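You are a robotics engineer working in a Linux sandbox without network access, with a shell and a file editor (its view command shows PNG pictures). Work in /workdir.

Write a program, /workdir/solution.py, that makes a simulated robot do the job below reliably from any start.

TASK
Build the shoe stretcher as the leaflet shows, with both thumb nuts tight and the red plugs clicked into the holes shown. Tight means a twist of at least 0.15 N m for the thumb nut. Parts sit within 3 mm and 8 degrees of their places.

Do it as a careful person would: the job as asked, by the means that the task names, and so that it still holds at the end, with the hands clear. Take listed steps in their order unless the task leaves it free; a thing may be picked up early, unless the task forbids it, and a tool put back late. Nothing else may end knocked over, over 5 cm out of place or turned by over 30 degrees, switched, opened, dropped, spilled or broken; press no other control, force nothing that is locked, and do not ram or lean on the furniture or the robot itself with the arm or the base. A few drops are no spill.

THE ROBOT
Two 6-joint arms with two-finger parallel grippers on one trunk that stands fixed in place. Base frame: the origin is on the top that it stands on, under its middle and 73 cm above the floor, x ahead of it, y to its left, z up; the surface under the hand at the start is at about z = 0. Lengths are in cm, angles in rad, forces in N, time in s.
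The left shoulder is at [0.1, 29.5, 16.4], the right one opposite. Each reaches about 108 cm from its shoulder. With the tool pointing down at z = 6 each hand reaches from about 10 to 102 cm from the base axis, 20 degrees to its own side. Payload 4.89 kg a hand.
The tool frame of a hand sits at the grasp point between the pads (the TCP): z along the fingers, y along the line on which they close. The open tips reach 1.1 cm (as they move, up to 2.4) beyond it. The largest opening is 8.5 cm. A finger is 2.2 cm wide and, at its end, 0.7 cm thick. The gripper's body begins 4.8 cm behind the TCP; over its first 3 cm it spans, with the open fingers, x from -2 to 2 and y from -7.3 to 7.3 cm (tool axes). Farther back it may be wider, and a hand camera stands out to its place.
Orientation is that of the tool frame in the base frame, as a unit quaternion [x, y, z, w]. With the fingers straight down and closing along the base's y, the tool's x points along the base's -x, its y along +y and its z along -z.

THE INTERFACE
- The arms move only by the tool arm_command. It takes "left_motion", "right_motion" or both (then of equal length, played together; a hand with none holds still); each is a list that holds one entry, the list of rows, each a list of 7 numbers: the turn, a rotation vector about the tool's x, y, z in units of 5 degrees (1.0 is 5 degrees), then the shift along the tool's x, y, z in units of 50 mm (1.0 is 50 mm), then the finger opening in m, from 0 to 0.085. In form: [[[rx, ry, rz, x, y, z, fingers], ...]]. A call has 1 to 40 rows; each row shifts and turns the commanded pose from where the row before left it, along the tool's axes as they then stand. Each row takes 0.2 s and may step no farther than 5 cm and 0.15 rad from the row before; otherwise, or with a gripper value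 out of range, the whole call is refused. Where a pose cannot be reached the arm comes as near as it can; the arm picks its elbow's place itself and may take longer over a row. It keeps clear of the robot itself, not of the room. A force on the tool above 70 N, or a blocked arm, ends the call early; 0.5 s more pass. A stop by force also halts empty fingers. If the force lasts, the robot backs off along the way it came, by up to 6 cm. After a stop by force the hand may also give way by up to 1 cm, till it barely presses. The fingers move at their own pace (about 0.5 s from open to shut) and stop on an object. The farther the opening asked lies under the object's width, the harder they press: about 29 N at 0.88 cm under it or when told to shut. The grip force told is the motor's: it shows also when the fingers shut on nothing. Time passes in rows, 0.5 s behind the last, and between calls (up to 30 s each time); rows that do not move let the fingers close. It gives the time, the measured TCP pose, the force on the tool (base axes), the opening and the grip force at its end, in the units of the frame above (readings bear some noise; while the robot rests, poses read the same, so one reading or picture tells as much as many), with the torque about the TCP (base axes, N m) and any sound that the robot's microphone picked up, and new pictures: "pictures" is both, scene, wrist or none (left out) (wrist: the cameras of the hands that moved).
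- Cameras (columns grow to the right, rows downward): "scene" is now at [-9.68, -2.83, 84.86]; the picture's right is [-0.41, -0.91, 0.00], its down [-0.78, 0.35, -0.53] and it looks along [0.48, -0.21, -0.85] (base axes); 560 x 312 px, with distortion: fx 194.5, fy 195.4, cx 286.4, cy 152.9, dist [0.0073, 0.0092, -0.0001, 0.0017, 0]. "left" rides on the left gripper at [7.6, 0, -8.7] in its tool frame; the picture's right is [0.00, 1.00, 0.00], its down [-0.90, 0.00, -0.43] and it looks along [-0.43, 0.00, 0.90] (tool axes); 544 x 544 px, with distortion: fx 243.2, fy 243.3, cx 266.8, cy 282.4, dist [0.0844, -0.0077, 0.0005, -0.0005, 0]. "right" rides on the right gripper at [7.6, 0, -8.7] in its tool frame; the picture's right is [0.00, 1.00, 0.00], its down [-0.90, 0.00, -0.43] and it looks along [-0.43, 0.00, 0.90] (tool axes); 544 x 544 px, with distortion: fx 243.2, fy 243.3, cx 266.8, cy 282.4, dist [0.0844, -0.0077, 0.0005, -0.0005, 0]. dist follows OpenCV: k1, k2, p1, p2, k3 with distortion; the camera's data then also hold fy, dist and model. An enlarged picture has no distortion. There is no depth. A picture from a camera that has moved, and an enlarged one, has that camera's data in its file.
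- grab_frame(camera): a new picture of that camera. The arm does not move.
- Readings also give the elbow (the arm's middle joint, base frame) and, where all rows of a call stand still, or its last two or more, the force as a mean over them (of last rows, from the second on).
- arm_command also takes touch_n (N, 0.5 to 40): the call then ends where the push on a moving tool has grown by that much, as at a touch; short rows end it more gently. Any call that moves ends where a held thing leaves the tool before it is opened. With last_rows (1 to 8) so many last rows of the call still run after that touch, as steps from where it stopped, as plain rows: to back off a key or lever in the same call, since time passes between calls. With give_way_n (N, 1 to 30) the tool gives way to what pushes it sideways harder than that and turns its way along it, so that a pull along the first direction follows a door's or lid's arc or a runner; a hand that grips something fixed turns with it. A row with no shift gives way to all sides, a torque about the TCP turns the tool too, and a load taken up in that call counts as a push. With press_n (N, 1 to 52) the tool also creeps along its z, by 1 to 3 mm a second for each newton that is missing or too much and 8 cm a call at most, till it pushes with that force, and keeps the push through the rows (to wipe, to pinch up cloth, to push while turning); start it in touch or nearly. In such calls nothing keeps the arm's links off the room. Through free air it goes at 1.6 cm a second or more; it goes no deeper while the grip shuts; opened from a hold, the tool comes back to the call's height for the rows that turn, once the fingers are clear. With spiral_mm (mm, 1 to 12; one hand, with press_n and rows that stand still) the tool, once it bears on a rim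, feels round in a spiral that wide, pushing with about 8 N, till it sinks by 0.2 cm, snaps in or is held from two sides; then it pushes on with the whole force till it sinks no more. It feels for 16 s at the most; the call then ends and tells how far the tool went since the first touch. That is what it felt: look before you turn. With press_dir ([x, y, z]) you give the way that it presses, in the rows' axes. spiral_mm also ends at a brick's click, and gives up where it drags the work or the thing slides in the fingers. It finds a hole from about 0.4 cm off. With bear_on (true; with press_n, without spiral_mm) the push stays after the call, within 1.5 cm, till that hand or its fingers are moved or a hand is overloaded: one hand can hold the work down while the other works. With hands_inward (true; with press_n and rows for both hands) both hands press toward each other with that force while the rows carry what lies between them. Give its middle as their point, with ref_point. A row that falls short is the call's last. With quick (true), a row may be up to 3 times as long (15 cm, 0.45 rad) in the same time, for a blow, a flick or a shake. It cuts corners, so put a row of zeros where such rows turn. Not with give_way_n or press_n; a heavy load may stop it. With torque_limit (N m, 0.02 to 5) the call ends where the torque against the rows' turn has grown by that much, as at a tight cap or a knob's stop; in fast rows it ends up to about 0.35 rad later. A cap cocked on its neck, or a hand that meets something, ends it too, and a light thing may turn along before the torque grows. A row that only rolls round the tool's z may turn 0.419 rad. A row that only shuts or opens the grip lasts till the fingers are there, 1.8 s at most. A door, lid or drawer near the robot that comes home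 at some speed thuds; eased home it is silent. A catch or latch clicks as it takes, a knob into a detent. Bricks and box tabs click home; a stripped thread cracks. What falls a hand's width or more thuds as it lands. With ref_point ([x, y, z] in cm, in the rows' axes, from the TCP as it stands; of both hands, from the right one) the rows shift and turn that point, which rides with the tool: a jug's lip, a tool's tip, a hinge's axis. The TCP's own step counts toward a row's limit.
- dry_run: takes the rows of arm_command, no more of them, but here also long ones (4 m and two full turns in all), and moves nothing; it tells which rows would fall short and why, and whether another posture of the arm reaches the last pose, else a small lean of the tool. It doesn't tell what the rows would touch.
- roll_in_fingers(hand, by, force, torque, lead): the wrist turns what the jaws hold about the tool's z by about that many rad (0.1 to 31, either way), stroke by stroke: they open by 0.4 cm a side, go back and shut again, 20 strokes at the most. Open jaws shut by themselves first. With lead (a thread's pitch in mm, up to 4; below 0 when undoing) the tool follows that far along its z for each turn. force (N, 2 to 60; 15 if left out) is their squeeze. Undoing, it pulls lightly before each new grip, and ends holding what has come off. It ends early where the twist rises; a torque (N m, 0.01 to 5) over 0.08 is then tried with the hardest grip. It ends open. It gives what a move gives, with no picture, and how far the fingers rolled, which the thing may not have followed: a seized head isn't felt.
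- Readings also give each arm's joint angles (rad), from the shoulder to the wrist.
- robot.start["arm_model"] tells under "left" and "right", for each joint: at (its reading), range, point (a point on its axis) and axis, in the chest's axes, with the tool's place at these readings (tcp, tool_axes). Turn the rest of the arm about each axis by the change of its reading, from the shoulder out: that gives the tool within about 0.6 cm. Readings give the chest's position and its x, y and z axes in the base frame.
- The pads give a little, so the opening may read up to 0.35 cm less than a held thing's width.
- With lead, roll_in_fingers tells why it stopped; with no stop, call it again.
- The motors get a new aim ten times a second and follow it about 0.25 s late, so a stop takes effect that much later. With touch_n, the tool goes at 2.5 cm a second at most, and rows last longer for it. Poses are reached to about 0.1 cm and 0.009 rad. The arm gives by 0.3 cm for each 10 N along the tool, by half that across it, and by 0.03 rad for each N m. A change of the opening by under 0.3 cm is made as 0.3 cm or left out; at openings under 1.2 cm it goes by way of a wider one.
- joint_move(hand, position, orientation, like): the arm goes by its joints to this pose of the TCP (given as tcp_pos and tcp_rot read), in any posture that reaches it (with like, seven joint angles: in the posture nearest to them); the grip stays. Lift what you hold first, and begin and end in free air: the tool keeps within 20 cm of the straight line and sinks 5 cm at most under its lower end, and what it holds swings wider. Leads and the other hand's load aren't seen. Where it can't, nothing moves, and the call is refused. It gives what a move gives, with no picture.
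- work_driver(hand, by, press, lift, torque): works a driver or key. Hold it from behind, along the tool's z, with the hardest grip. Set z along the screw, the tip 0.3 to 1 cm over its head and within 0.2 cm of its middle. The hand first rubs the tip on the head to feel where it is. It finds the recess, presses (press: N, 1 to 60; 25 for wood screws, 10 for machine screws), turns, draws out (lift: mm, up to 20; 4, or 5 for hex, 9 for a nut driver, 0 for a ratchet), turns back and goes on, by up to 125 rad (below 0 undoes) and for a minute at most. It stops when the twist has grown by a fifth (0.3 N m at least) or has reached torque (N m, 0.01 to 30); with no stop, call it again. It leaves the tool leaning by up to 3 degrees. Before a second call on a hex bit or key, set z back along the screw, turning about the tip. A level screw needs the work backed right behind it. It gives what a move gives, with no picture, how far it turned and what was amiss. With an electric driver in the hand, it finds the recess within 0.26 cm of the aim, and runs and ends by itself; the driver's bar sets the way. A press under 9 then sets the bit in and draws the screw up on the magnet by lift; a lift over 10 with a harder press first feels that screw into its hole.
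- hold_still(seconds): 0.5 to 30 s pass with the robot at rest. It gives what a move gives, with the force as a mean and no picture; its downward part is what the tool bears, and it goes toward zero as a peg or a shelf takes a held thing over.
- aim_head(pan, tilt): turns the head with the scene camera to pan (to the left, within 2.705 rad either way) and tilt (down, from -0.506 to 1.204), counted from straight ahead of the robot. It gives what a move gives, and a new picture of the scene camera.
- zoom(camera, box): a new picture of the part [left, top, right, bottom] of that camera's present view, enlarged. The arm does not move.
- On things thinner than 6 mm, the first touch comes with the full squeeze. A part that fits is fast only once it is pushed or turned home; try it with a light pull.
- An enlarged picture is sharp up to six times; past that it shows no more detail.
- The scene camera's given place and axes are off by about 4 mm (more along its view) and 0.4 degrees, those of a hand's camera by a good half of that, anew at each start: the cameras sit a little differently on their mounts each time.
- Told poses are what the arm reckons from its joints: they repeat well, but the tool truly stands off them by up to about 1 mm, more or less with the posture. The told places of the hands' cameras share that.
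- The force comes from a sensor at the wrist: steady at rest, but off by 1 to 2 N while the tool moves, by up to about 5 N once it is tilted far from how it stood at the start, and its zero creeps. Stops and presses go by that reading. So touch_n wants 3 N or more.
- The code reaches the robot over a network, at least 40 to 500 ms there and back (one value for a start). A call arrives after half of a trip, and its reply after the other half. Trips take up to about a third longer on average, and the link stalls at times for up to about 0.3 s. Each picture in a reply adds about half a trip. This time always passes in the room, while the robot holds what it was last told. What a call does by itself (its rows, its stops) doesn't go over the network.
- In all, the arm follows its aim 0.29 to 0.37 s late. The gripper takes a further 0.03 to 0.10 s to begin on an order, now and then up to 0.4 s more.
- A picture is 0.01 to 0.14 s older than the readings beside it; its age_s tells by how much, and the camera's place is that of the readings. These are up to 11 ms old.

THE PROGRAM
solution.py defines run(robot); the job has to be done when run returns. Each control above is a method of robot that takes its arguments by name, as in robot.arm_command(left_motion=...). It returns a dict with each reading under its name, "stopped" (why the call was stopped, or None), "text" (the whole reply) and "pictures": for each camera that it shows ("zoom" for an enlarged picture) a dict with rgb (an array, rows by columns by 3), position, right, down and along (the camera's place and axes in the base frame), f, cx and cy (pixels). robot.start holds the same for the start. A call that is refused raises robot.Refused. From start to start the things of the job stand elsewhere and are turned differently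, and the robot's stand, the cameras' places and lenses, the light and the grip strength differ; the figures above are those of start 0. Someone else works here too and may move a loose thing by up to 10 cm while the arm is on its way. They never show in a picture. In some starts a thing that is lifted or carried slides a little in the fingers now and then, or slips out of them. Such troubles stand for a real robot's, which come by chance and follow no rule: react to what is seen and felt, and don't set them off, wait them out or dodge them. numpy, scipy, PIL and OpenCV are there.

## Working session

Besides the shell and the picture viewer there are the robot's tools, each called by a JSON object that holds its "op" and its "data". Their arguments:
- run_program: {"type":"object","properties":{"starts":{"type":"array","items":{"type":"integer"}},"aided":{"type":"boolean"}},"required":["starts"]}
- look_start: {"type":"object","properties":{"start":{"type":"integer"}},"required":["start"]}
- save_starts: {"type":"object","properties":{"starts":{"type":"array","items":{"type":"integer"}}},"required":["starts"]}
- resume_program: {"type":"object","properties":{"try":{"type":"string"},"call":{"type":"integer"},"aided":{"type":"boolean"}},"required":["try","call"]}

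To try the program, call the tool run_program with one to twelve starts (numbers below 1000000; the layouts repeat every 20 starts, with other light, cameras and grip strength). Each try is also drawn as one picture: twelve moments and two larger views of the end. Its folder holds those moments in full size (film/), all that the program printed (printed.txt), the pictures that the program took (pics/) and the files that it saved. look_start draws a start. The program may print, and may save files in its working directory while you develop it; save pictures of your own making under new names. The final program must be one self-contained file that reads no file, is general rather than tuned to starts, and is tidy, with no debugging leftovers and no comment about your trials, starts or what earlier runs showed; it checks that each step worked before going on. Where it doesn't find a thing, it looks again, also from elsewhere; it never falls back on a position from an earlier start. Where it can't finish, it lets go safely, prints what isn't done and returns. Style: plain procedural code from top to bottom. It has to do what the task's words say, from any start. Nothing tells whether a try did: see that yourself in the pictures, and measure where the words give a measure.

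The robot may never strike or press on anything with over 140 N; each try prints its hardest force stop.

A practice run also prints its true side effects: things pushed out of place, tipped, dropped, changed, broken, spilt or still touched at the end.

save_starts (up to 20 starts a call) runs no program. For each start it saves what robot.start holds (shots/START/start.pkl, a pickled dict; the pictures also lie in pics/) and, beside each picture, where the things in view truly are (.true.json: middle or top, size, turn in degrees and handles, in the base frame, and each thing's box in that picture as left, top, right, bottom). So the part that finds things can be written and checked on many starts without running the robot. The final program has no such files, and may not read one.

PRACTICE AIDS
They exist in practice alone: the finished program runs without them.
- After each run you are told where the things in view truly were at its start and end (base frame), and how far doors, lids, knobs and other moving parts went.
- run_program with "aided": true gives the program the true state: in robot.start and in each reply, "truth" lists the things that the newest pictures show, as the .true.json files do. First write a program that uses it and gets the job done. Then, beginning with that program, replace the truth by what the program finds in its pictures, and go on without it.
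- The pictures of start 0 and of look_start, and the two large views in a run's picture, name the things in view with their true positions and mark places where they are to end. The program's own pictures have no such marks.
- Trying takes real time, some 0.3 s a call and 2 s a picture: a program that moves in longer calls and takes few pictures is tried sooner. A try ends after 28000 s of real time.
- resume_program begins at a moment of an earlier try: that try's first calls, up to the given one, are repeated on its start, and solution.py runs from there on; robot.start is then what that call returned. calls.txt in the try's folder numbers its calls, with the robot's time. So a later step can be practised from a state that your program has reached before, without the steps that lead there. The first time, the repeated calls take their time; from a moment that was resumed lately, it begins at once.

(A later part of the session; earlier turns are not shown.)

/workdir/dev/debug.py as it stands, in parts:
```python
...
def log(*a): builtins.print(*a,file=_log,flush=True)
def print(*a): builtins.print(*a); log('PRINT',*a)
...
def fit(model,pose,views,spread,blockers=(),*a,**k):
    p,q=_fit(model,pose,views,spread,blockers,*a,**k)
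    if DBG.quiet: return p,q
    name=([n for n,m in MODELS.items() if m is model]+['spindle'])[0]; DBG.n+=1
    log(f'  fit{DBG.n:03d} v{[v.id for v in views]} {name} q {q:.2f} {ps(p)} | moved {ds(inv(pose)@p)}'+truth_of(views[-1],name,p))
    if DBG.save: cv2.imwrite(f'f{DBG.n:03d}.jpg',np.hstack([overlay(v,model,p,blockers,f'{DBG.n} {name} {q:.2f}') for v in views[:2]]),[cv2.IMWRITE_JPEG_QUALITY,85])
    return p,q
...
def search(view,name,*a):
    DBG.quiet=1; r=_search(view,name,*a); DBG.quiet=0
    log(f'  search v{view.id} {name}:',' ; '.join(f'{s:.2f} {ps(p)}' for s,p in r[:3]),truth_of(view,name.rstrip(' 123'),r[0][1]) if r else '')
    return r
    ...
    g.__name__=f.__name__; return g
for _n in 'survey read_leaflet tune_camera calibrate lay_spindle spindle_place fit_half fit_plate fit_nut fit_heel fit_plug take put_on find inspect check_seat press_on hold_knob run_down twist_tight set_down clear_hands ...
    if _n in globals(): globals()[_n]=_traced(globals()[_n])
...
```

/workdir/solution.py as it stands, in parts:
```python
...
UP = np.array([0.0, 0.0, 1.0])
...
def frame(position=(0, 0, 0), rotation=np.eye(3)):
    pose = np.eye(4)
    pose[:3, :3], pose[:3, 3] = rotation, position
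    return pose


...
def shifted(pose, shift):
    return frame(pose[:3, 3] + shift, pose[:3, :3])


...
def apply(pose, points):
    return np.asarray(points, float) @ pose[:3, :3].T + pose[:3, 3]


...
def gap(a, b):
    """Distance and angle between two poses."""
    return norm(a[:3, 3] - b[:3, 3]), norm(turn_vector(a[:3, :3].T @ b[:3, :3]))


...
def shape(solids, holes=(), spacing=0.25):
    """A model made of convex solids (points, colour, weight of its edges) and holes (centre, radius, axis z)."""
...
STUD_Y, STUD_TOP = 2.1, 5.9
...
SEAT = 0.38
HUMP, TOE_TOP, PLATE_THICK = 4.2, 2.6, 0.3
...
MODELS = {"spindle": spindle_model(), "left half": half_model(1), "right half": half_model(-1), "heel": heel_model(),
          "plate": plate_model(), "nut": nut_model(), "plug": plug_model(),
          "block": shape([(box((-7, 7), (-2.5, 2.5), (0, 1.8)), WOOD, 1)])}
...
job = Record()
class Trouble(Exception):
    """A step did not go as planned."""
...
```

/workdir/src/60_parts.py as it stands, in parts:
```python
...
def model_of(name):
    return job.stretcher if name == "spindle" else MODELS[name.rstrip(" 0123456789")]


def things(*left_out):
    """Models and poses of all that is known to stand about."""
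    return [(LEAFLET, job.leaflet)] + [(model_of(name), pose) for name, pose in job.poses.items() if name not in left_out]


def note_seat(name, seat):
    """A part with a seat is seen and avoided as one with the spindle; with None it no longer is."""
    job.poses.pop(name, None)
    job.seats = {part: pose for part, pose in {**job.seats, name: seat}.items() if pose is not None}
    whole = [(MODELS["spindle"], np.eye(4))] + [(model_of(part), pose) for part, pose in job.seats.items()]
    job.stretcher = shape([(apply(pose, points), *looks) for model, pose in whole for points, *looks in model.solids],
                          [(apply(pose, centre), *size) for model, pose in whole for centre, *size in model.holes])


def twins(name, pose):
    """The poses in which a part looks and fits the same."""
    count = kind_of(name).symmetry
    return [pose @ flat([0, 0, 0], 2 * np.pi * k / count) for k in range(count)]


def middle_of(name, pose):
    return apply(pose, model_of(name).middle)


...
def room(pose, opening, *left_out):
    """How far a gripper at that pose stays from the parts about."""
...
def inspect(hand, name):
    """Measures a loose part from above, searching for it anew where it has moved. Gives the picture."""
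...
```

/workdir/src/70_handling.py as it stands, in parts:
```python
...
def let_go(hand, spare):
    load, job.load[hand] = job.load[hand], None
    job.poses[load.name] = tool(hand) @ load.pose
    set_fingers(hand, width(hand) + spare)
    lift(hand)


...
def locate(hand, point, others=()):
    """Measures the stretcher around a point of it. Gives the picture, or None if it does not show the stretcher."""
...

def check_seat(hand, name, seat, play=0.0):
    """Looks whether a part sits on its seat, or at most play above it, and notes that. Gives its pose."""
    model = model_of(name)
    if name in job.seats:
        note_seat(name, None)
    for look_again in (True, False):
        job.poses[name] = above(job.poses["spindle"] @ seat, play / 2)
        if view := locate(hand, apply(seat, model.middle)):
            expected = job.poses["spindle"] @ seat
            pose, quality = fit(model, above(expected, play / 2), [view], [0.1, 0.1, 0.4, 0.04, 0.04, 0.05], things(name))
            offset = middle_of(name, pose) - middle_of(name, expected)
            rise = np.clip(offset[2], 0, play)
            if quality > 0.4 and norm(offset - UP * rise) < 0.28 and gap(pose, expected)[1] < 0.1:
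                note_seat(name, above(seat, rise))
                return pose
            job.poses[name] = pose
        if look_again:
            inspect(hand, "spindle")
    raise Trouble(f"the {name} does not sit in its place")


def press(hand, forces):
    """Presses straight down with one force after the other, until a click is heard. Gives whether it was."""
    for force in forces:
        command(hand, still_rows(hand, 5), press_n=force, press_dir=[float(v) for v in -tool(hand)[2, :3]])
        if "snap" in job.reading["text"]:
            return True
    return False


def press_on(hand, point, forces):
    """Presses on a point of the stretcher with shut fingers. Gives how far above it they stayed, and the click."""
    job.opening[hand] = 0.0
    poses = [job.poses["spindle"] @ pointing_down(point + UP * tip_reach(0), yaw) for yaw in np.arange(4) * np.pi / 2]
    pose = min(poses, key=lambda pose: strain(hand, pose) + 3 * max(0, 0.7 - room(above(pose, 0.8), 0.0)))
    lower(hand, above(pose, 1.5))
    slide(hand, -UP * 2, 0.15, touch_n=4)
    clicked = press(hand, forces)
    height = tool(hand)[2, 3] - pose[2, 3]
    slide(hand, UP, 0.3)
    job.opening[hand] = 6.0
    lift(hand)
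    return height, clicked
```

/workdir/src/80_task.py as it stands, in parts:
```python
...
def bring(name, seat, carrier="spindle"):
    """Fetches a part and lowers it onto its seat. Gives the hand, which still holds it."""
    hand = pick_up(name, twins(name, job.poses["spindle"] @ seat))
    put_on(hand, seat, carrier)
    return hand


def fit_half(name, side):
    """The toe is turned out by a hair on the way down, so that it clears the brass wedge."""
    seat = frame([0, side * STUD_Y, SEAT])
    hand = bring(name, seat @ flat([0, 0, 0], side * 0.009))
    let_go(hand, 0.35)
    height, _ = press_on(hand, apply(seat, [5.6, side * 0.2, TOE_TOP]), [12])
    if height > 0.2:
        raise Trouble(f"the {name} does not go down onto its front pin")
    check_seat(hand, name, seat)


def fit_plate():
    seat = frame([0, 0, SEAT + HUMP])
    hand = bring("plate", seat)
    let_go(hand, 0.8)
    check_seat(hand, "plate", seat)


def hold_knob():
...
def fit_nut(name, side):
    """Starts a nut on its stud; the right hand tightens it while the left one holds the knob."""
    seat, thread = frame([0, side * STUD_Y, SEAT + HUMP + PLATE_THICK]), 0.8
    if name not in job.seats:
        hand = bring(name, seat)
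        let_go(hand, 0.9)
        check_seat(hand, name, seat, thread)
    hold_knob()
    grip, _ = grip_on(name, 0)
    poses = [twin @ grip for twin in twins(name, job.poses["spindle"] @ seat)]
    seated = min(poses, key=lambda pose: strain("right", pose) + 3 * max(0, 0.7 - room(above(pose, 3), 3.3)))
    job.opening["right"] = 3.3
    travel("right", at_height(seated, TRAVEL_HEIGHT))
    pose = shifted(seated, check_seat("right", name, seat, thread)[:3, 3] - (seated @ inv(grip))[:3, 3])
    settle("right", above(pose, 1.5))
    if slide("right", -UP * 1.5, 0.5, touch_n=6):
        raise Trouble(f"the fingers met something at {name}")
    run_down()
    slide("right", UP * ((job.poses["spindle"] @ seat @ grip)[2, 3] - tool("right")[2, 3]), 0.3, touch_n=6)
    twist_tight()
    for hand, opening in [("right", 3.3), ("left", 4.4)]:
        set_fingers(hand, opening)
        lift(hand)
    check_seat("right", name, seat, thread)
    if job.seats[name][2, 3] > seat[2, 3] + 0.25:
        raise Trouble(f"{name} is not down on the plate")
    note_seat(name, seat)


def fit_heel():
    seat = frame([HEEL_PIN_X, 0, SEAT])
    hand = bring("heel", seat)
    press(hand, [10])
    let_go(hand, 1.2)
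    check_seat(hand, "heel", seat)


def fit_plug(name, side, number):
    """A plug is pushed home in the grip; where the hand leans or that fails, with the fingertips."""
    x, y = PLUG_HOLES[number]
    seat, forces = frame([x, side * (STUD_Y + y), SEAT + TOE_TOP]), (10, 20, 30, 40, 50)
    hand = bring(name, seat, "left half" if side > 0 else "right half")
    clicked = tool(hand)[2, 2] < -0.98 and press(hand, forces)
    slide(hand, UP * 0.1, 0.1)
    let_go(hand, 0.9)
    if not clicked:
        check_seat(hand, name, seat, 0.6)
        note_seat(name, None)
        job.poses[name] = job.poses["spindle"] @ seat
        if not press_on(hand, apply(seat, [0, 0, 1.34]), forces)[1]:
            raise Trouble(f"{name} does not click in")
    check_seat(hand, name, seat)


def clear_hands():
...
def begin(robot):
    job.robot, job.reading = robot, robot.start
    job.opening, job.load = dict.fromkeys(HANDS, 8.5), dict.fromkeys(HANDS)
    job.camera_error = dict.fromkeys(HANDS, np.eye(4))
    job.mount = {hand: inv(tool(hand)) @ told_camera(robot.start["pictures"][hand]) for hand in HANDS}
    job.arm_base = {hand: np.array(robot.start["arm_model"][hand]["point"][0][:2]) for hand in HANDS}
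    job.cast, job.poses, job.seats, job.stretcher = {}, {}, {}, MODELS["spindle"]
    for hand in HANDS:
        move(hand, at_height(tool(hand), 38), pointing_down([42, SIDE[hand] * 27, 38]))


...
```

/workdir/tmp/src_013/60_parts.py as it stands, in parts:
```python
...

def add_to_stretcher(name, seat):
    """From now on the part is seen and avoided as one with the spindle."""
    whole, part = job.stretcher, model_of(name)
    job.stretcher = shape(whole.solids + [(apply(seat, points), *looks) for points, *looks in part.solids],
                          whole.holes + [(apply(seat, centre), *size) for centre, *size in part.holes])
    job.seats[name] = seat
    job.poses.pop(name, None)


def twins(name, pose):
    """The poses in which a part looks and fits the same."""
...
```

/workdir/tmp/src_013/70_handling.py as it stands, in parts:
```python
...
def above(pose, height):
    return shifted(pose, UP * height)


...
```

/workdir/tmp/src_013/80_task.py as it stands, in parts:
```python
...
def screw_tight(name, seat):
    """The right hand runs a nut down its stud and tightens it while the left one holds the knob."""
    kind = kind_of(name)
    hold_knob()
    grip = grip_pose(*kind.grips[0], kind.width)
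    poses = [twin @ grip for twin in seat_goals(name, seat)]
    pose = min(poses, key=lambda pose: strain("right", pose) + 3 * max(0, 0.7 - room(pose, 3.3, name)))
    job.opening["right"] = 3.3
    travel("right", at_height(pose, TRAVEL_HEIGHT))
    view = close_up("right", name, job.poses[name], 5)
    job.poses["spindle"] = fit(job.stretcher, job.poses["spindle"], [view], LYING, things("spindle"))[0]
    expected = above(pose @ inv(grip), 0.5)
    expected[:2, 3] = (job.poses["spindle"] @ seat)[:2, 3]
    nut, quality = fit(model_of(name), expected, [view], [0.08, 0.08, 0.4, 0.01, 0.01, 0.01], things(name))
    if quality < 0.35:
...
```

```bash
cd /workdir && cat > dev/ed.py <<'EOF'
def sub(path, old, new, count=1):
    path='/workdir/src/'+path if '/' not in path else path
    s=open(path).read()
    assert old in s, (path, old[:60])
    open(path,'w').write(s.replace(old,new,count))
def between(path, a, b, new):
    path='/workdir/src/'+path if '/' not in path else path
    s=open(path).read(); i=s.index(a); j=s.index(b,i) if b else len(s)
    open(path,'w').write(s[:i]+new+s[j:])
EOF
python - <<'EOF'
exec(open('/workdir/dev/ed.py').read())
between('60_parts.py','def note_seat','def twins','''def add_to_stretcher(name, seat):
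    """From now on the part is seen and avoided as one with the spindle."""
    whole, part = job.stretcher, model_of(name)
    job.stretcher = shape(whole.solids + [(apply(seat, points), *looks) for points, *looks in part.solids],
                          whole.holes + [(apply(seat, centre), *size) for centre, *size in part.holes])
    job.seats[name] = seat
    del job.poses[name]


''')
between('70_handling.py','def check_seat','def press(','''def check_seat(hand, name, seat, play=0.0):
    """Looks whether a part sits on its seat, or at most play above it. Gives how high above it the part is."""
    model = model_of(name)
    for look_again in (True, False):
        job.poses[name] = above(job.poses["spindle"] @ seat, play / 2)
        if view := locate(hand, apply(seat, model.middle)):
            expected = job.poses["spindle"] @ seat
            job.poses[name], quality = fit(model, above(expected, play / 2), [view],
                                           [0.1, 0.1, 0.4, 0.04, 0.04, 0.05], things(name))
            offset = middle_of(name, job.poses[name]) - middle_of(name, expected)
            rise = np.clip(offset[2], 0, play)
            if quality > 0.4 and norm(offset - UP * rise) < 0.28 and gap(job.poses[name], expected)[1] < 0.1:
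                return rise
        if look_again:
            inspect(hand, "spindle")
    job.started.discard(name)
    raise Trouble(f"the {name} does not sit in its place")


''')
sub('70_handling.py','[:40]:','[:30]:')
p='80_task.py'
sub(p,'''front pin")
    check_seat(hand, name, seat)
''','''front pin")
    check_seat(hand, name, seat)
    add_to_stretcher(name, seat)
''')
sub(p,'''    check_seat(hand, "plate", seat)
''','''    check_seat(hand, "plate", seat)
    add_to_stretcher("plate", seat)
''')
sub(p,'''    check_seat(hand, "heel", seat)
''','''    check_seat(hand, "heel", seat)
    add_to_stretcher("heel", seat)
''')
sub(p,'''    if name not in job.seats:
        hand = bring(name, seat)
        let_go(hand, 0.9)
        check_seat(hand, name, seat, thread)
''','''    if name not in job.started:
        hand = bring(name, seat)
        let_go(hand, 0.9)
        check_seat(hand, name, seat, thread)
        job.started.add(name)
''')
sub(p,'''room(above(pose, 3), 3.3)))''','''room(pose, 3.3, name)))''')
sub(p,'''    pose = shifted(seated, check_seat("right", name, seat, thread)[:3, 3] - (seated @ inv(grip))[:3, 3])
''','''    check_seat("right", name, seat, thread)
    pose = shifted(seated, job.poses[name][:3, 3] - (seated @ inv(grip))[:3, 3])
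''')
sub(p,'''    check_seat("right", name, seat, thread)
    if job.seats[name][2, 3] > seat[2, 3] + 0.25:
        raise Trouble(f"{name} is not down on the plate")
    note_seat(name, seat)
''','''    if check_seat("right", name, seat, thread) > 0.28:
        raise Trouble(f"{name} is not down on the plate")
    add_to_stretcher(name, seat)
''')
sub(p,'''        note_seat(name, None)
        job.poses[name] = job.poses["spindle"] @ seat
''','')
sub(p,'''click in")
    check_seat(hand, name, seat)
''','''click in")
    check_seat(hand, name, seat)
    add_to_stretcher(name, seat)
''')
sub(p,'job.cast, job.poses, job.seats, job.stretcher = {}, {}, {}, MODELS["spindle"]','job.cast, job.poses, job.seats, job.started, job.stretcher = {}, {}, {}, set(), MODELS["spindle"]')
sub('70_handling.py','room(above(pose, 0.8), 0.0)','room(above(pose, 0.8), 0.0, *job.poses.keys() - {"spindle"})') if 0 else None
EOF
cat > dev/quick.py <<'EOF'

def fit_nut(name, side):
    log('== fit_nut (quick)',name)
    seat, thread = frame([0, side * STUD_Y, SEAT + HUMP + PLATE_THICK]), 0.8
    hand = bring(name, seat)
    let_go(hand, 0.9)
    add_to_stretcher(name, above(seat, check_seat(hand, name, seat, thread)))
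EOF
cat > dev/rep.py <<'EOF'
# compact report of a run: python dev/rep.py 014
import sys,glob,re
for d in sorted(glob.glob(f'/workdir/runs/{sys.argv[1]}_*'),key=lambda s:int(s.split('start')[1].split('_')[0])):
    try: L=open(d+'/log.txt').read().split('\n')
    except Exception: print(d,'no log'); continue
    out=[]
    for i,l in enumerate(L):
        if l.startswith('PRINT'): out.append(f'[{i+1}] '+l[6:110])
        if l.startswith('== find') or l.startswith('== lay_out'): out.append(f'[{i+1}] '+l[3:].split('[')[0].strip())
        if l.startswith('Traceback'): out.append(f'[{i+1}] TRACEBACK '+[x for x in L[i:] if 'Error' in x or 'Refused' in x][-1][:150])
    n=sum(l.startswith('== sight_seat') for l in L); m=sum(l.startswith('== put_on') for l in L)
    t=[re.search(r' t(\d+) ',l)[1] for l in L if re.match(r'   #\d+ t\d+ ',l)]
    print(d.split('_',1)[1],f'puts {m}/{n} t{t[-1] if t else 0}',L[-2][:24],'|',' ; '.join(out))
EOF
sed -i 's/clear_hands lay_out/clear_hands lay_out sight_seat/' dev/debug.py
./mk.sh dev/debug.py dev/quick.py && python - <<'EOF'
import ast,builtins
src=open('/workdir/solution.py').read(); t=ast.parse(src)
defined={n.name for n in ast.walk(t) if isinstance(n,(ast.FunctionDef,ast.ClassDef))}|{n.id for n in ast.walk(t) if isinstance(n,ast.Name) and isinstance(n.ctx,ast.Store)}|{a.arg for n in ast.walk(t) if isinstance(n,ast.arguments) for a in n.args+n.kwonlyargs+[x for x in (n.vararg,n.kwarg) if x]}|{(a.asname or a.name) for n in ast.walk(t) if isinstance(n,(ast.Import,ast.ImportFrom)) for a in n.names}|{n.name for n in ast.walk(t) if isinstance(n,ast.ExceptHandler)}
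print({n.id for n in ast.walk(t) if isinstance(n,ast.Name) and n.id not in defined and not hasattr(builtins,n.id)})
EOF
```

```text
1623 solution.py
set()
```

{"op": "run_program", "data": {"starts": [220,221,222,223,224,225,226,227,229,230,231,237], "aided": true}}

```text
start 220: the program ran to its end; ended at 659 s after 391 calls; force stops 0; side effects: none; picture: runs/014_start220/film.png
truly, at the start (base frame, cm): stretcher spindle middle [26.6, -12.7, 4.0], turned -176.0 degrees; left wooden toe half middle [29.8, 15.9, 3.1], turned -86.0 degrees; right wooden toe half middle [20.2, -22.7, 3.1], turned 169.0 degrees; brass hinge plate middle [42.5, -3.0, 1.9], turned -90.0 degrees; wooden heel block middle [45.3, -14.3, 3.1], turned 77.0 degrees; thumb nut middle [35.0, 0.1, 1.7], turned -29.0 degrees; thumb nut middle [37.4, 18.6, 1.7], turned 167.0 degrees; red bunion plug middle [40.5, -34.4, 3.0], turned -90.0 degrees; red bunion plug middle [40.5, -39.0, 3.0], turned -90.0 degrees; red bunion plug middle [40.5, -43.6, 3.0], turned -90.0 degrees; stretcher leaflet middle [60.9, -19.4, 13.3], turned -91.0 degrees; drilled plug block middle [40.5, -39.0, 1.9], turned -90.0 degrees; blue work board middle [34.5, -13.0, 0.9], turned -90.0 degrees
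truly, at the end (base frame, cm): stretcher spindle middle [27.5, -3.8, 4.0], turned -67.0 degrees; left wooden toe half middle [33.8, -12.3, 3.5], turned -66.0 degrees; right wooden toe half middle [29.3, -14.2, 3.5], turned -67.0 degrees; brass hinge plate middle [29.2, -8.0, 5.8], turned -67.0 degrees; wooden heel block middle [25.6, 0.7, 3.5], turned -67.0 degrees; thumb nut middle [27.3, -8.7, 7.2], turned 4.0 degrees; thumb nut middle [31.2, -7.1, 7.2], turned 164.0 degrees; red bunion plug middle [35.0, -17.3, 4.2], turned -99.0 degrees; red bunion plug middle [34.0, -12.2, 4.2], turned -160.0 degrees; red bunion plug middle [30.6, -16.5, 4.2], turned -39.0 degrees; drilled plug block middle [40.5, -39.0, 1.9], turned -90.0 degrees; stretcher leaflet middle [60.9, -19.4, 13.3], turned -91.0 degrees
fit_nut: the nut 2 has moved
The stretcher is built.

start 221: the program ran to its end; ended at 952 s after 557 calls; force stops 0; side effects: none; picture: runs/014_start221/film.png
truly, at the start (base frame, cm): stretcher spindle middle [21.6, 5.7, 4.0], turned -116.0 degrees; left wooden toe half middle [27.8, 33.0, 3.1], turned -85.0 degrees; right wooden toe half middle [25.7, -16.8, 3.1], turned -7.0 degrees; brass hinge plate middle [40.7, 14.3, 1.9], turned -89.0 degrees; wooden heel block middle [41.7, 4.8, 3.1], turned 104.0 degrees; thumb nut middle [37.8, 21.0, 1.7], turned -22.0 degrees; stretcher leaflet middle [61.1, 1.9, 13.3], turned -89.0 degrees; drilled plug block middle [39.1, -21.8, 1.9], turned -89.0 degrees
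truly, at the end (base frame, cm): stretcher spindle middle [29.9, 5.9, 4.0], turned -89.0 degrees; left wooden toe half middle [32.6, -4.4, 3.5], turned -89.0 degrees; right wooden toe half middle [27.7, -4.4, 3.5], turned -89.0 degrees; brass hinge plate middle [30.0, 1.4, 5.8], turned -89.0 degrees; wooden heel block middle [29.8, 10.7, 3.5], turned -89.0 degrees; thumb nut middle [31.3, 0.7, 7.0], turned -31.0 degrees; thumb nut middle [27.9, 1.4, 7.2], turned 129.0 degrees; red bunion plug middle [39.0, -17.2, 3.0], turned -89.0 degrees; red bunion plug middle [39.1, -21.8, 3.0], turned -89.0 degrees; red bunion plug middle [39.1, -26.4, 3.0], turned -89.0 degrees; drilled plug block middle [39.1, -21.8, 1.9], turned -89.0 degrees
fit_heel: the heel is not in the fingers
fit_plug: the plug 1 is nowhere to be seen
fit_plug: the plug 1 is nowhere to be seen
fit_plug: the plug 1 is nowhere to be seen
fit_plug: the plug 1 is nowhere to be seen
fit_plug: the plug 1 is nowhere to be seen
fit_plug: the plug 1 is nowhere to be seen
Stopped, as the plug 1 is nowhere to be seen. Not fitted: plug 1, plug 2, plug 3.

start 222: the program ran to its end; ended at 610 s after 396 calls; force stops 0; side effects: none; picture: runs/014_start222/film.png
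truly, at the start (base frame, cm): stretcher spindle middle [18.3, -11.7, 4.0], turned 135.0 degrees; left wooden toe half middle [24.8, 15.9, 3.1], turned -86.0 degrees; right wooden toe half middle [22.2, -35.1, 3.1], turned -141.0 degrees; brass hinge plate middle [37.5, -3.0, 1.9], turned -90.0 degrees; wooden heel block middle [35.3, -20.1, 3.1], turned -5.0 degrees; thumb nut middle [34.2, 2.1, 1.7], turned -69.0 degrees; thumb nut middle [15.0, 14.4, 1.7], turned -25.0 degrees; red bunion plug middle [35.5, -34.4, 3.0], turned -90.0 degrees; red bunion plug middle [35.5, -39.0, 3.0], turned -90.0 degrees; red bunion plug middle [35.5, -43.6, 3.0], turned -90.0 degrees; stretcher leaflet middle [55.8, -14.7, 13.3], turned -90.0 degrees; blue work board middle [29.5, -13.0, 0.9], turned -90.0 degrees
truly, at the end (base frame, cm): stretcher spindle middle [25.8, -8.3, 4.0], turned -96.0 degrees; left wooden toe half middle [27.2, -18.8, 3.5], turned -95.0 degrees; right wooden toe half middle [22.3, -18.3, 3.5], turned -96.0 degrees; brass hinge plate middle [25.3, -12.7, 5.8], turned -96.0 degrees; wooden heel block middle [26.4, -3.5, 3.5], turned -96.0 degrees; thumb nut middle [23.3, -12.5, 7.2], turned -75.0 degrees; thumb nut middle [27.4, -13.0, 7.2], turned -64.0 degrees; red bunion plug middle [27.3, -18.8, 4.2], turned 26.0 degrees; red bunion plug middle [22.4, -20.9, 4.2], turned -66.0 degrees; red bunion plug middle [25.8, -23.8, 4.2], turned -34.0 degrees; drilled plug block middle [35.5, -39.0, 1.9], turned -90.0 degrees
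fit_half: the left half has moved
The stretcher is built.

start 223: the program ran to its end; ended at 580 s after 395 calls; force stops 0; side effects: none; picture: runs/014_start223/film.png
truly, at the start (base frame, cm): stretcher spindle middle [20.4, -2.4, 4.0], turned 138.0 degrees; left wooden toe half middle [29.8, 25.9, 3.1], turned -86.0 degrees; right wooden toe half middle [27.0, -20.1, 3.1], turned 171.0 degrees; brass hinge plate middle [42.5, 7.0, 1.9], turned -90.0 degrees; wooden heel block middle [45.3, -0.4, 3.1], turned -12.0 degrees; thumb nut middle [32.4, 13.0, 1.7], turned -70.0 degrees; thumb nut middle [37.2, 19.7, 1.7], turned -157.0 degrees; red bunion plug middle [40.5, -24.4, 3.0], turned -90.0 degrees; red bunion plug middle [40.5, -29.0, 3.0], turned -90.0 degrees; red bunion plug middle [40.5, -33.6, 3.0], turned -90.0 degrees; stretcher leaflet middle [61.1, 6.7, 13.3], turned -90.0 degrees; drilled plug block middle [40.5, -29.0, 1.9], turned -90.0 degrees; blue work board middle [34.5, -3.0, 0.9], turned -90.0 degrees
truly, at the end (base frame, cm): stretcher spindle middle [27.0, 2.0, 4.0], turned -82.0 degrees; left wooden toe half middle [30.9, -7.9, 3.5], turned -80.0 degrees; right wooden toe half middle [26.0, -8.6, 3.5], turned -82.0 degrees; brass hinge plate middle [27.6, -2.5, 5.8], turned -82.0 degrees; wooden heel block middle [26.2, 6.9, 3.5], turned -82.0 degrees; thumb nut middle [25.5, -2.8, 7.2], turned -62.0 degrees; thumb nut middle [29.7, -2.2, 7.2], turned -162.0 degrees; red bunion plug middle [31.1, -7.9, 4.2], turned -1.0 degrees; red bunion plug middle [30.8, -13.1, 4.2], turned -80.0 degrees; red bunion plug middle [26.7, -11.2, 4.2], turned -82.0 degrees; drilled plug block middle [40.5, -29.0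, 1.9], turned -90.0 degrees
fit_half: the left half has moved
The stretcher is built.

start 224: the program ran to its end; ended at 424 s after 257 calls; force stops 0; side effects: none; picture: runs/014_start224/film.png
truly, at the start (base frame, cm): stretcher spindle middle [29.0, -5.5, 4.0], turned -90.0 degrees; left wooden toe half middle [29.8, 20.9, 3.1], turned -86.0 degrees; right wooden toe half middle [31.2, -45.7, 3.1], turned -66.0 degrees; brass hinge plate middle [42.5, 2.0, 1.9], turned -90.0 degrees; wooden heel block middle [43.4, -14.6, 3.1], turned -63.0 degrees; thumb nut middle [35.1, -5.2, 1.7], turned -165.0 degrees; thumb nut middle [36.2, 26.4, 1.7], turned -54.0 degrees; red bunion plug middle [40.5, -29.4, 3.0], turned -90.0 degrees; red bunion plug middle [40.5, -34.0, 3.0], turned -90.0 degrees; red bunion plug middle [40.5, -38.6, 3.0], turned -90.0 degrees; stretcher leaflet middle [60.5, -8.0, 13.3], turned -90.0 degrees; blue work board middle [34.5, -8.0, 0.9], turned -90.0 degrees; drilled plug block middle [40.5, -34.0, 1.9], turned -90.0 degrees
truly, at the end (base frame, cm): stretcher spindle middle [29.1, -5.5, 4.0], turned -89.0 degrees; left wooden toe half middle [31.7, -15.8, 3.5], turned -89.0 degrees; right wooden toe half middle [26.7, -15.8, 3.5], turned -90.0 degrees; brass hinge plate middle [29.2, -10.1, 5.8], turned -90.0 degrees; wooden heel block middle [43.4, -14.6, 3.1], turned -63.0 degrees; thumb nut middle [31.6, -6.5, 1.7], turned 96.0 degrees; thumb nut middle [31.2, -10.0, 7.2], turned -114.0 degrees; red bunion plug middle [40.5, -29.4, 3.0], turned -90.0 degrees; red bunion plug middle [40.5, -34.0, 3.0], turned -90.0 degrees; red bunion plug middle [40.5, -38.6, 3.0], turned -90.0 degrees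; drilled plug block middle [40.5, -34.0, 1.9], turned -90.0 degrees
fit_nut: the nut 2 is not in the fingers
fit_nut: the nut 2 has moved
fit_nut: the nut 2 has moved
fit_nut: the nut 2 has moved
fit_nut: the nut 2 has moved
fit_nut: the right hand met something on its way down
Stopped, as the right hand met something on its way down. Not fitted: nut 2, heel, plug 1, plug 2, plug 3.

start 225: the program ran to its end; ended at 152 s after 90 calls; force stops 0; side effects: none; picture: runs/014_start225/film.png
truly, at the start (base frame, cm): stretcher spindle middle [26.7, -5.1, 4.0], turned -93.0 degrees; left wooden toe half middle [28.9, 21.2, 3.1], turned -89.0 degrees; right wooden toe half middle [26.1, -28.5, 3.1], turned -81.0 degrees; brass hinge plate middle [40.6, 1.7, 1.9], turned -93.0 degrees; wooden heel block middle [41.6, -16.7, 3.1], turned -63.0 degrees; thumb nut middle [36.6, -6.0, 1.7], turned 90.0 degrees; thumb nut middle [34.0, 24.1, 1.7], turned 85.0 degrees; stretcher leaflet middle [61.4, -6.9, 13.3], turned -91.0 degrees; blue work board middle [32.1, -7.9, 0.9], turned -93.0 degrees; drilled plug block middle [36.8, -34.2, 1.9], turned -93.0 degrees
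truly, at the end (base frame, cm): stretcher spindle middle [26.7, -5.1, 4.0], turned -93.0 degrees; left wooden toe half middle [28.9, 21.2, 3.1], turned -89.0 degrees; right wooden toe half middle [26.1, -28.5, 3.1], turned -81.0 degrees; brass hinge plate middle [40.6, 1.7, 1.9], turned -93.0 degrees; wooden heel block middle [41.6, -16.7, 3.1], turned -63.0 degrees; thumb nut middle [36.6, -6.0, 1.7], turned 90.0 degrees; thumb nut middle [34.0, 24.1, 1.7], turned 85.0 degrees; red bunion plug middle [37.0, -29.6, 3.0], turned -93.0 degrees; red bunion plug middle [36.8, -34.2, 3.0], turned -93.0 degrees; red bunion plug middle [36.5, -38.7, 3.0], turned -93.0 degrees; drilled plug block middle [36.8, -34.2, 1.9], turned -93.0 degrees
read_leaflet: the leaflet cannot be read
read_leaflet: the leaflet cannot be read
read_leaflet: the leaflet cannot be read
read_leaflet: the leaflet cannot be read
read_leaflet: the leaflet cannot be read
read_leaflet: the leaflet cannot be read
Stopped, as the leaflet cannot be read. Not fitted: left half, right half, plate, nut 1, nut 2, heel, plug 1, plug 2, plug 3.

start 226: the program ran to its end; ended at 807 s after 493 calls; force stops 0; side effects: none; picture: runs/014_start226/film.png
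truly, at the start (base frame, cm): stretcher spindle middle [23.6, 4.9, 4.0], turned -89.0 degrees; left wooden toe half middle [24.2, 31.3, 3.1], turned -85.0 degrees; right wooden toe half middle [20.9, -19.8, 3.1], turned 78.0 degrees; brass hinge plate middle [37.0, 12.6, 1.9], turned -89.0 degrees; wooden heel block middle [39.8, 4.6, 3.1], turned -73.0 degrees; thumb nut middle [33.7, 7.0, 1.7], turned 128.0 degrees; thumb nut middle [31.9, 26.3, 1.7], turned -4.0 degrees; red bunion plug middle [35.3, -18.8, 3.0], turned -89.0 degrees; red bunion plug middle [35.4, -23.4, 3.0], turned -89.0 degrees; red bunion plug middle [35.4, -28.0, 3.0], turned -89.0 degrees; stretcher leaflet middle [55.5, 2.0, 13.3], turned -90.0 degrees; drilled plug block middle [35.4, -23.4, 1.9], turned -89.0 degrees
truly, at the end (base frame, cm): stretcher spindle middle [27.0, 5.8, 4.0], turned -83.0 degrees; left wooden toe half middle [30.8, -4.0, 3.5], turned -82.0 degrees; right wooden toe half middle [26.0, -4.7, 3.5], turned -83.0 degrees; brass hinge plate middle [27.6, 1.3, 5.8], turned -83.0 degrees; wooden heel block middle [26.4, 10.7, 3.5], turned -83.0 degrees; thumb nut middle [25.5, 1.1, 7.2], turned 165.0 degrees; thumb nut middle [29.7, 1.6, 7.2], turned -58.0 degrees; red bunion plug middle [35.3, -18.8, 3.0], turned -89.0 degrees; red bunion plug middle [35.4, -23.4, 3.0], turned -89.0 degrees; red bunion plug middle [35.4, -28.0, 3.0], turned -89.0 degrees; drilled plug block middle [35.4, -23.4, 1.9], turned -89.0 degrees
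fit_plug: the plug 1 is nowhere to be seen
fit_plug: the plug 1 is nowhere to be seen
fit_plug: the plug 1 is nowhere to be seen
fit_plug: the plug 1 is nowhere to be seen
fit_plug: the plug 1 is nowhere to be seen
fit_plug: the plug 1 is nowhere to be seen
Stopped, as the plug 1 is nowhere to be seen. Not fitted: plug 1, plug 2, plug 3.

start 227: the program ran to its end; ended at 661 s after 382 calls; force stops 0; side effects: none; picture: runs/014_start227/film.png
truly, at the start (base frame, cm): stretcher spindle middle [27.5, -8.7, 4.0], turned -109.0 degrees; left wooden toe half middle [29.8, 20.9, 3.1], turned -86.0 degrees; right wooden toe half middle [28.8, -38.8, 3.1], turned -145.0 degrees; brass hinge plate middle [42.5, 2.0, 1.9], turned -90.0 degrees; wooden heel block middle [41.6, -5.8, 3.1], turned 151.0 degrees; thumb nut middle [38.6, 9.2, 1.7], turned -136.0 degrees; thumb nut middle [45.8, 16.5, 1.7], turned 17.0 degrees; red bunion plug middle [40.5, -29.4, 3.0], turned -90.0 degrees; red bunion plug middle [40.5, -34.0, 3.0], turned -90.0 degrees; red bunion plug middle [40.5, -38.6, 3.0], turned -90.0 degrees; stretcher leaflet middle [61.0, -3.9, 13.3], turned -91.0 degrees; drilled plug block middle [40.5, -34.0, 1.9], turned -90.0 degrees; blue work board middle [34.5, -8.0, 0.9], turned -90.0 degrees
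truly, at the end (base frame, cm): stretcher spindle middle [30.3, -2.9, 4.0], turned -89.0 degrees; left wooden toe half middle [33.0, -13.2, 3.5], turned -88.0 degrees; right wooden toe half middle [28.0, -13.3, 3.5], turned -89.0 degrees; brass hinge plate middle [30.3, -7.4, 5.8], turned -89.0 degrees; wooden heel block middle [30.3, 2.0, 3.5], turned -90.0 degrees; thumb nut middle [28.3, -7.4, 7.2], turned -143.0 degrees; thumb nut middle [32.5, -7.4, 7.2], turned -37.0 degrees; red bunion plug middle [28.4, -15.9, 4.2], turned -91.0 degrees; red bunion plug middle [32.2, -18.3, 4.2], turned -61.0 degrees; red bunion plug middle [33.1, -13.2, 4.2], turned 1.0 degrees; drilled plug block middle [40.5, -33.9, 1.9], turned -90.0 degrees
The stretcher is built.

start 229: the program ran to its end; ended at 793 s after 477 calls; force stops 0; side effects: none; picture: runs/014_start229/film.png
truly, at the start (base frame, cm): stretcher spindle middle [20.0, 0.7, 4.0], turned 144.0 degrees; left wooden toe half middle [29.0, 26.4, 3.1], turned -87.0 degrees; right wooden toe half middle [17.4, -15.9, 3.1], turned -177.0 degrees; brass hinge plate middle [41.2, 7.2, 1.9], turned -91.0 degrees; wooden heel block middle [41.7, -2.7, 3.1], turned -151.0 degrees; thumb nut middle [39.4, 17.3, 1.7], turned -91.0 degrees; thumb nut middle [45.0, 23.4, 1.7], turned 119.0 degrees; red bunion plug middle [38.4, -24.1, 3.0], turned -91.0 degrees; red bunion plug middle [38.2, -28.7, 3.0], turned -91.0 degrees; red bunion plug middle [38.1, -33.3, 3.0], turned -91.0 degrees; drilled plug block middle [38.2, -28.7, 1.9], turned -91.0 degrees; stretcher leaflet middle [60.5, -3.0, 13.3], turned -90.0 degrees
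truly, at the end (base frame, cm): stretcher spindle middle [30.7, 0.7, 4.0], turned -83.0 degrees; left wooden toe half middle [34.4, -9.2, 3.5], turned -83.0 degrees; right wooden toe half middle [29.4, -9.8, 3.5], turned -85.0 degrees; brass hinge plate middle [31.2, -3.8, 5.8], turned -83.0 degrees; wooden heel block middle [30.2, 5.6, 3.5], turned -83.0 degrees; thumb nut middle [33.3, -3.5, 7.2], turned -119.0 degrees; thumb nut middle [29.2, -4.0, 7.2], turned 90.0 degrees; red bunion plug middle [38.4, -24.1, 3.0], turned -91.0 degrees; red bunion plug middle [38.2, -28.7, 3.0], turned -91.0 degrees; red bunion plug middle [38.1, -33.3, 3.0], turned -91.0 degrees; drilled plug block middle [38.2, -28.7, 1.9], turned -91.0 degrees
fit_plug: the plug 1 is nowhere to be seen
fit_plug: the plug 1 is nowhere to be seen
fit_plug: the plug 1 is nowhere to be seen
fit_plug: the plug 1 is nowhere to be seen
fit_plug: the plug 1 is nowhere to be seen
fit_plug: the plug 1 is nowhere to be seen
Stopped, as the plug 1 is nowhere to be seen. Not fitted: plug 1, plug 2, plug 3.

start 230: the program ran to its end; ended at 1754 s after 1310 calls; force stops 0; side effects: none; picture: runs/014_start230/film.png
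truly, at the start (base frame, cm): stretcher spindle middle [26.6, -0.6, 4.0], turned 25.0 degrees; left wooden toe half middle [29.8, 35.9, 3.1], turned -86.0 degrees; right wooden toe half middle [29.3, -23.7, 3.1], turned -114.0 degrees; brass hinge plate middle [42.5, 17.0, 1.9], turned -90.0 degrees; wooden heel block middle [45.5, -1.0, 3.1], turned -123.0 degrees; thumb nut middle [30.8, 14.8, 1.7], turned 123.0 degrees; thumb nut middle [22.8, 23.9, 1.7], turned -34.0 degrees; red bunion plug middle [40.5, -14.4, 3.0], turned -90.0 degrees; red bunion plug middle [40.5, -19.0, 3.0], turned -90.0 degrees; red bunion plug middle [40.5, -23.6, 3.0], turned -90.0 degrees; drilled plug block middle [40.5, -19.0, 1.9], turned -90.0 degrees; stretcher leaflet middle [61.7, 5.2, 13.3], turned -90.0 degrees; blue work board middle [34.5, 7.0, 0.9], turned -90.0 degrees
truly, at the end (base frame, cm): stretcher spindle middle [25.7, 3.0, 4.0], turned -82.0 degrees; left wooden toe half middle [29.7, -6.8, 3.5], turned -82.0 degrees; right wooden toe half middle [24.7, -7.4, 3.5], turned -82.0 degrees; brass hinge plate middle [26.3, -1.5, 5.8], turned -83.0 degrees; wooden heel block middle [45.5, -1.0, 3.1], turned -123.0 degrees; thumb nut middle [26.8, -7.2, 4.7], turned 170.0 degrees; thumb nut middle [22.8, 23.9, 1.7], turned -34.0 degrees; red bunion plug middle [40.5, -14.4, 3.0], turned -90.0 degrees; red bunion plug middle [40.5, -19.0, 3.0], turned -90.0 degrees; red bunion plug middle [40.5, -23.6, 3.0], turned -90.0 degrees; drilled plug block middle [40.5, -19.0, 1.9], turned -90.0 degrees
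fit_half: the left half is not in the fingers
fit_half: the left half is not in the fingers
fit_nut: the nut 1 is not in the fingers
fit_nut: the nut 1 cannot be made out
fit_nut: the nut 1 has moved
fit_nut: the nut 1 cannot be made out
fit_nut: the nut 1 cannot be made out
fit_nut: the nut 1 cannot be made out
Stopped, as the nut 1 cannot be made out. Not fitted: nut 1, nut 2, heel, plug 1, plug 2, plug 3.

start 231: the program ran to its end; ended at 858 s after 644 calls; force stops 0; side effects: none; picture: runs/014_start231/film.png
truly, at the start (base frame, cm): stretcher spindle middle [28.6, 1.5, 4.0], turned -90.0 degrees; left wooden toe half middle [29.2, 27.9, 3.1], turned -86.0 degrees; right wooden toe half middle [26.8, -28.6, 3.1], turned -60.0 degrees; brass hinge plate middle [42.0, 9.1, 1.9], turned -90.0 degrees; wooden heel block middle [39.9, -2.3, 3.1], turned -33.0 degrees; thumb nut middle [35.5, 12.6, 1.7], turned -3.0 degrees; thumb nut middle [19.4, 28.2, 1.7], turned -118.0 degrees; red bunion plug middle [40.3, -22.3, 3.0], turned -90.0 degrees; red bunion plug middle [40.3, -26.9, 3.0], turned -90.0 degrees; red bunion plug middle [40.3, -31.5, 3.0], turned -90.0 degrees; stretcher leaflet middle [60.5, -3.0, 13.3], turned -90.0 degrees; drilled plug block middle [40.3, -26.9, 1.9], turned -90.0 degrees; blue work board middle [34.1, -1.0, 0.9], turned -90.0 degrees
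truly, at the end (base frame, cm): stretcher spindle middle [28.2, 1.7, 4.0], turned -87.0 degrees; left wooden toe half middle [31.3, -8.4, 3.5], turned -86.0 degrees; right wooden toe half middle [26.3, -8.8, 3.5], turned -87.0 degrees; brass hinge plate middle [28.4, -2.8, 5.8], turned -87.0 degrees; wooden heel block middle [27.9, 6.5, 3.5], turned -87.0 degrees; thumb nut middle [26.3, -2.9, 7.2], turned -4.0 degrees; thumb nut middle [30.5, -2.7, 7.2], turned -143.0 degrees; red bunion plug middle [30.2, -10.2, 5.1], turned -74.0 degrees; red bunion plug middle [31.4, -8.4, 4.2], turned 3.0 degrees; red bunion plug middle [26.8, -11.3, 4.2], turned -57.0 degrees; drilled plug block middle [40.3, -26.9, 1.9], turned -90.0 degrees
fit_plug: the plug 3 is not in the fingers
fit_plug: plug 3 does not click in
fit_plug: the plug 3 does not sit in its place
fit_plug: the plug 3 is nowhere to be seen
fit_plug: the plug 3 is nowhere to be seen
fit_plug: the plug 3 is nowhere to be seen
Stopped, as the plug 3 is nowhere to be seen. Not fitted: plug 3.

start 237: the program ran to its end; ended at 610 s after 480 calls; force stops 0; side effects: none; picture: runs/014_start237/film.png
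truly, at the start (base frame, cm): stretcher spindle middle [22.6, -14.9, 4.0], turned 95.0 degrees; left wooden toe half middle [29.8, 35.9, 3.1], turned -86.0 degrees; right wooden toe half middle [31.8, -14.0, 3.1], turned 80.0 degrees; brass hinge plate middle [42.5, 17.0, 1.9], turned -90.0 degrees; wooden heel block middle [43.6, -1.2, 3.1], turned -30.0 degrees; thumb nut middle [34.9, -1.3, 1.7], turned 180.0 degrees; thumb nut middle [18.2, 23.2, 1.0], turned 129.0 degrees; red bunion plug middle [40.5, -14.4, 3.0], turned -90.0 degrees; red bunion plug middle [40.5, -19.0, 3.0], turned -90.0 degrees; red bunion plug middle [40.5, -23.6, 3.0], turned -90.0 degrees; stretcher leaflet middle [60.7, 2.9, 13.3], turned -89.0 degrees; blue work board middle [34.5, 7.0, 0.9], turned -90.0 degrees; drilled plug block middle [40.5, -19.0, 1.9], turned -90.0 degrees
truly, at the end (base frame, cm): stretcher spindle middle [32.0, 16.0, 4.0], turned -110.0 degrees; left wooden toe half middle [31.0, 5.4, 3.5], turned -109.0 degrees; right wooden toe half middle [26.2, 7.1, 3.5], turned -110.0 degrees; brass hinge plate middle [30.6, 11.7, 5.8], turned -109.0 degrees; wooden heel block middle [43.6, -1.2, 3.1], turned -30.0 degrees; thumb nut middle [32.5, 11.0, 7.2], turned 133.0 degrees; thumb nut middle [18.2, 23.2, 1.0], turned 129.0 degrees; red bunion plug middle [40.5, -14.4, 3.0], turned -90.0 degrees; red bunion plug middle [40.5, -19.0, 3.0], turned -90.0 degrees; red bunion plug middle [40.5, -23.6, 3.0], turned -90.0 degrees; drilled plug block middle [40.5, -19.0, 1.9], turned -90.0 degrees
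lay_spindle: the spindle is not in the fingers
fit_nut: the left arm falls short
fit_nut: the left arm falls short
fit_nut: the left arm falls short
fit_nut: the left arm falls short
fit_nut: the left arm falls short
fit_nut: the left arm falls short
Stopped, as the left arm falls short. Not fitted: nut 2, heel, plug 1, plug 2, plug 3.
```

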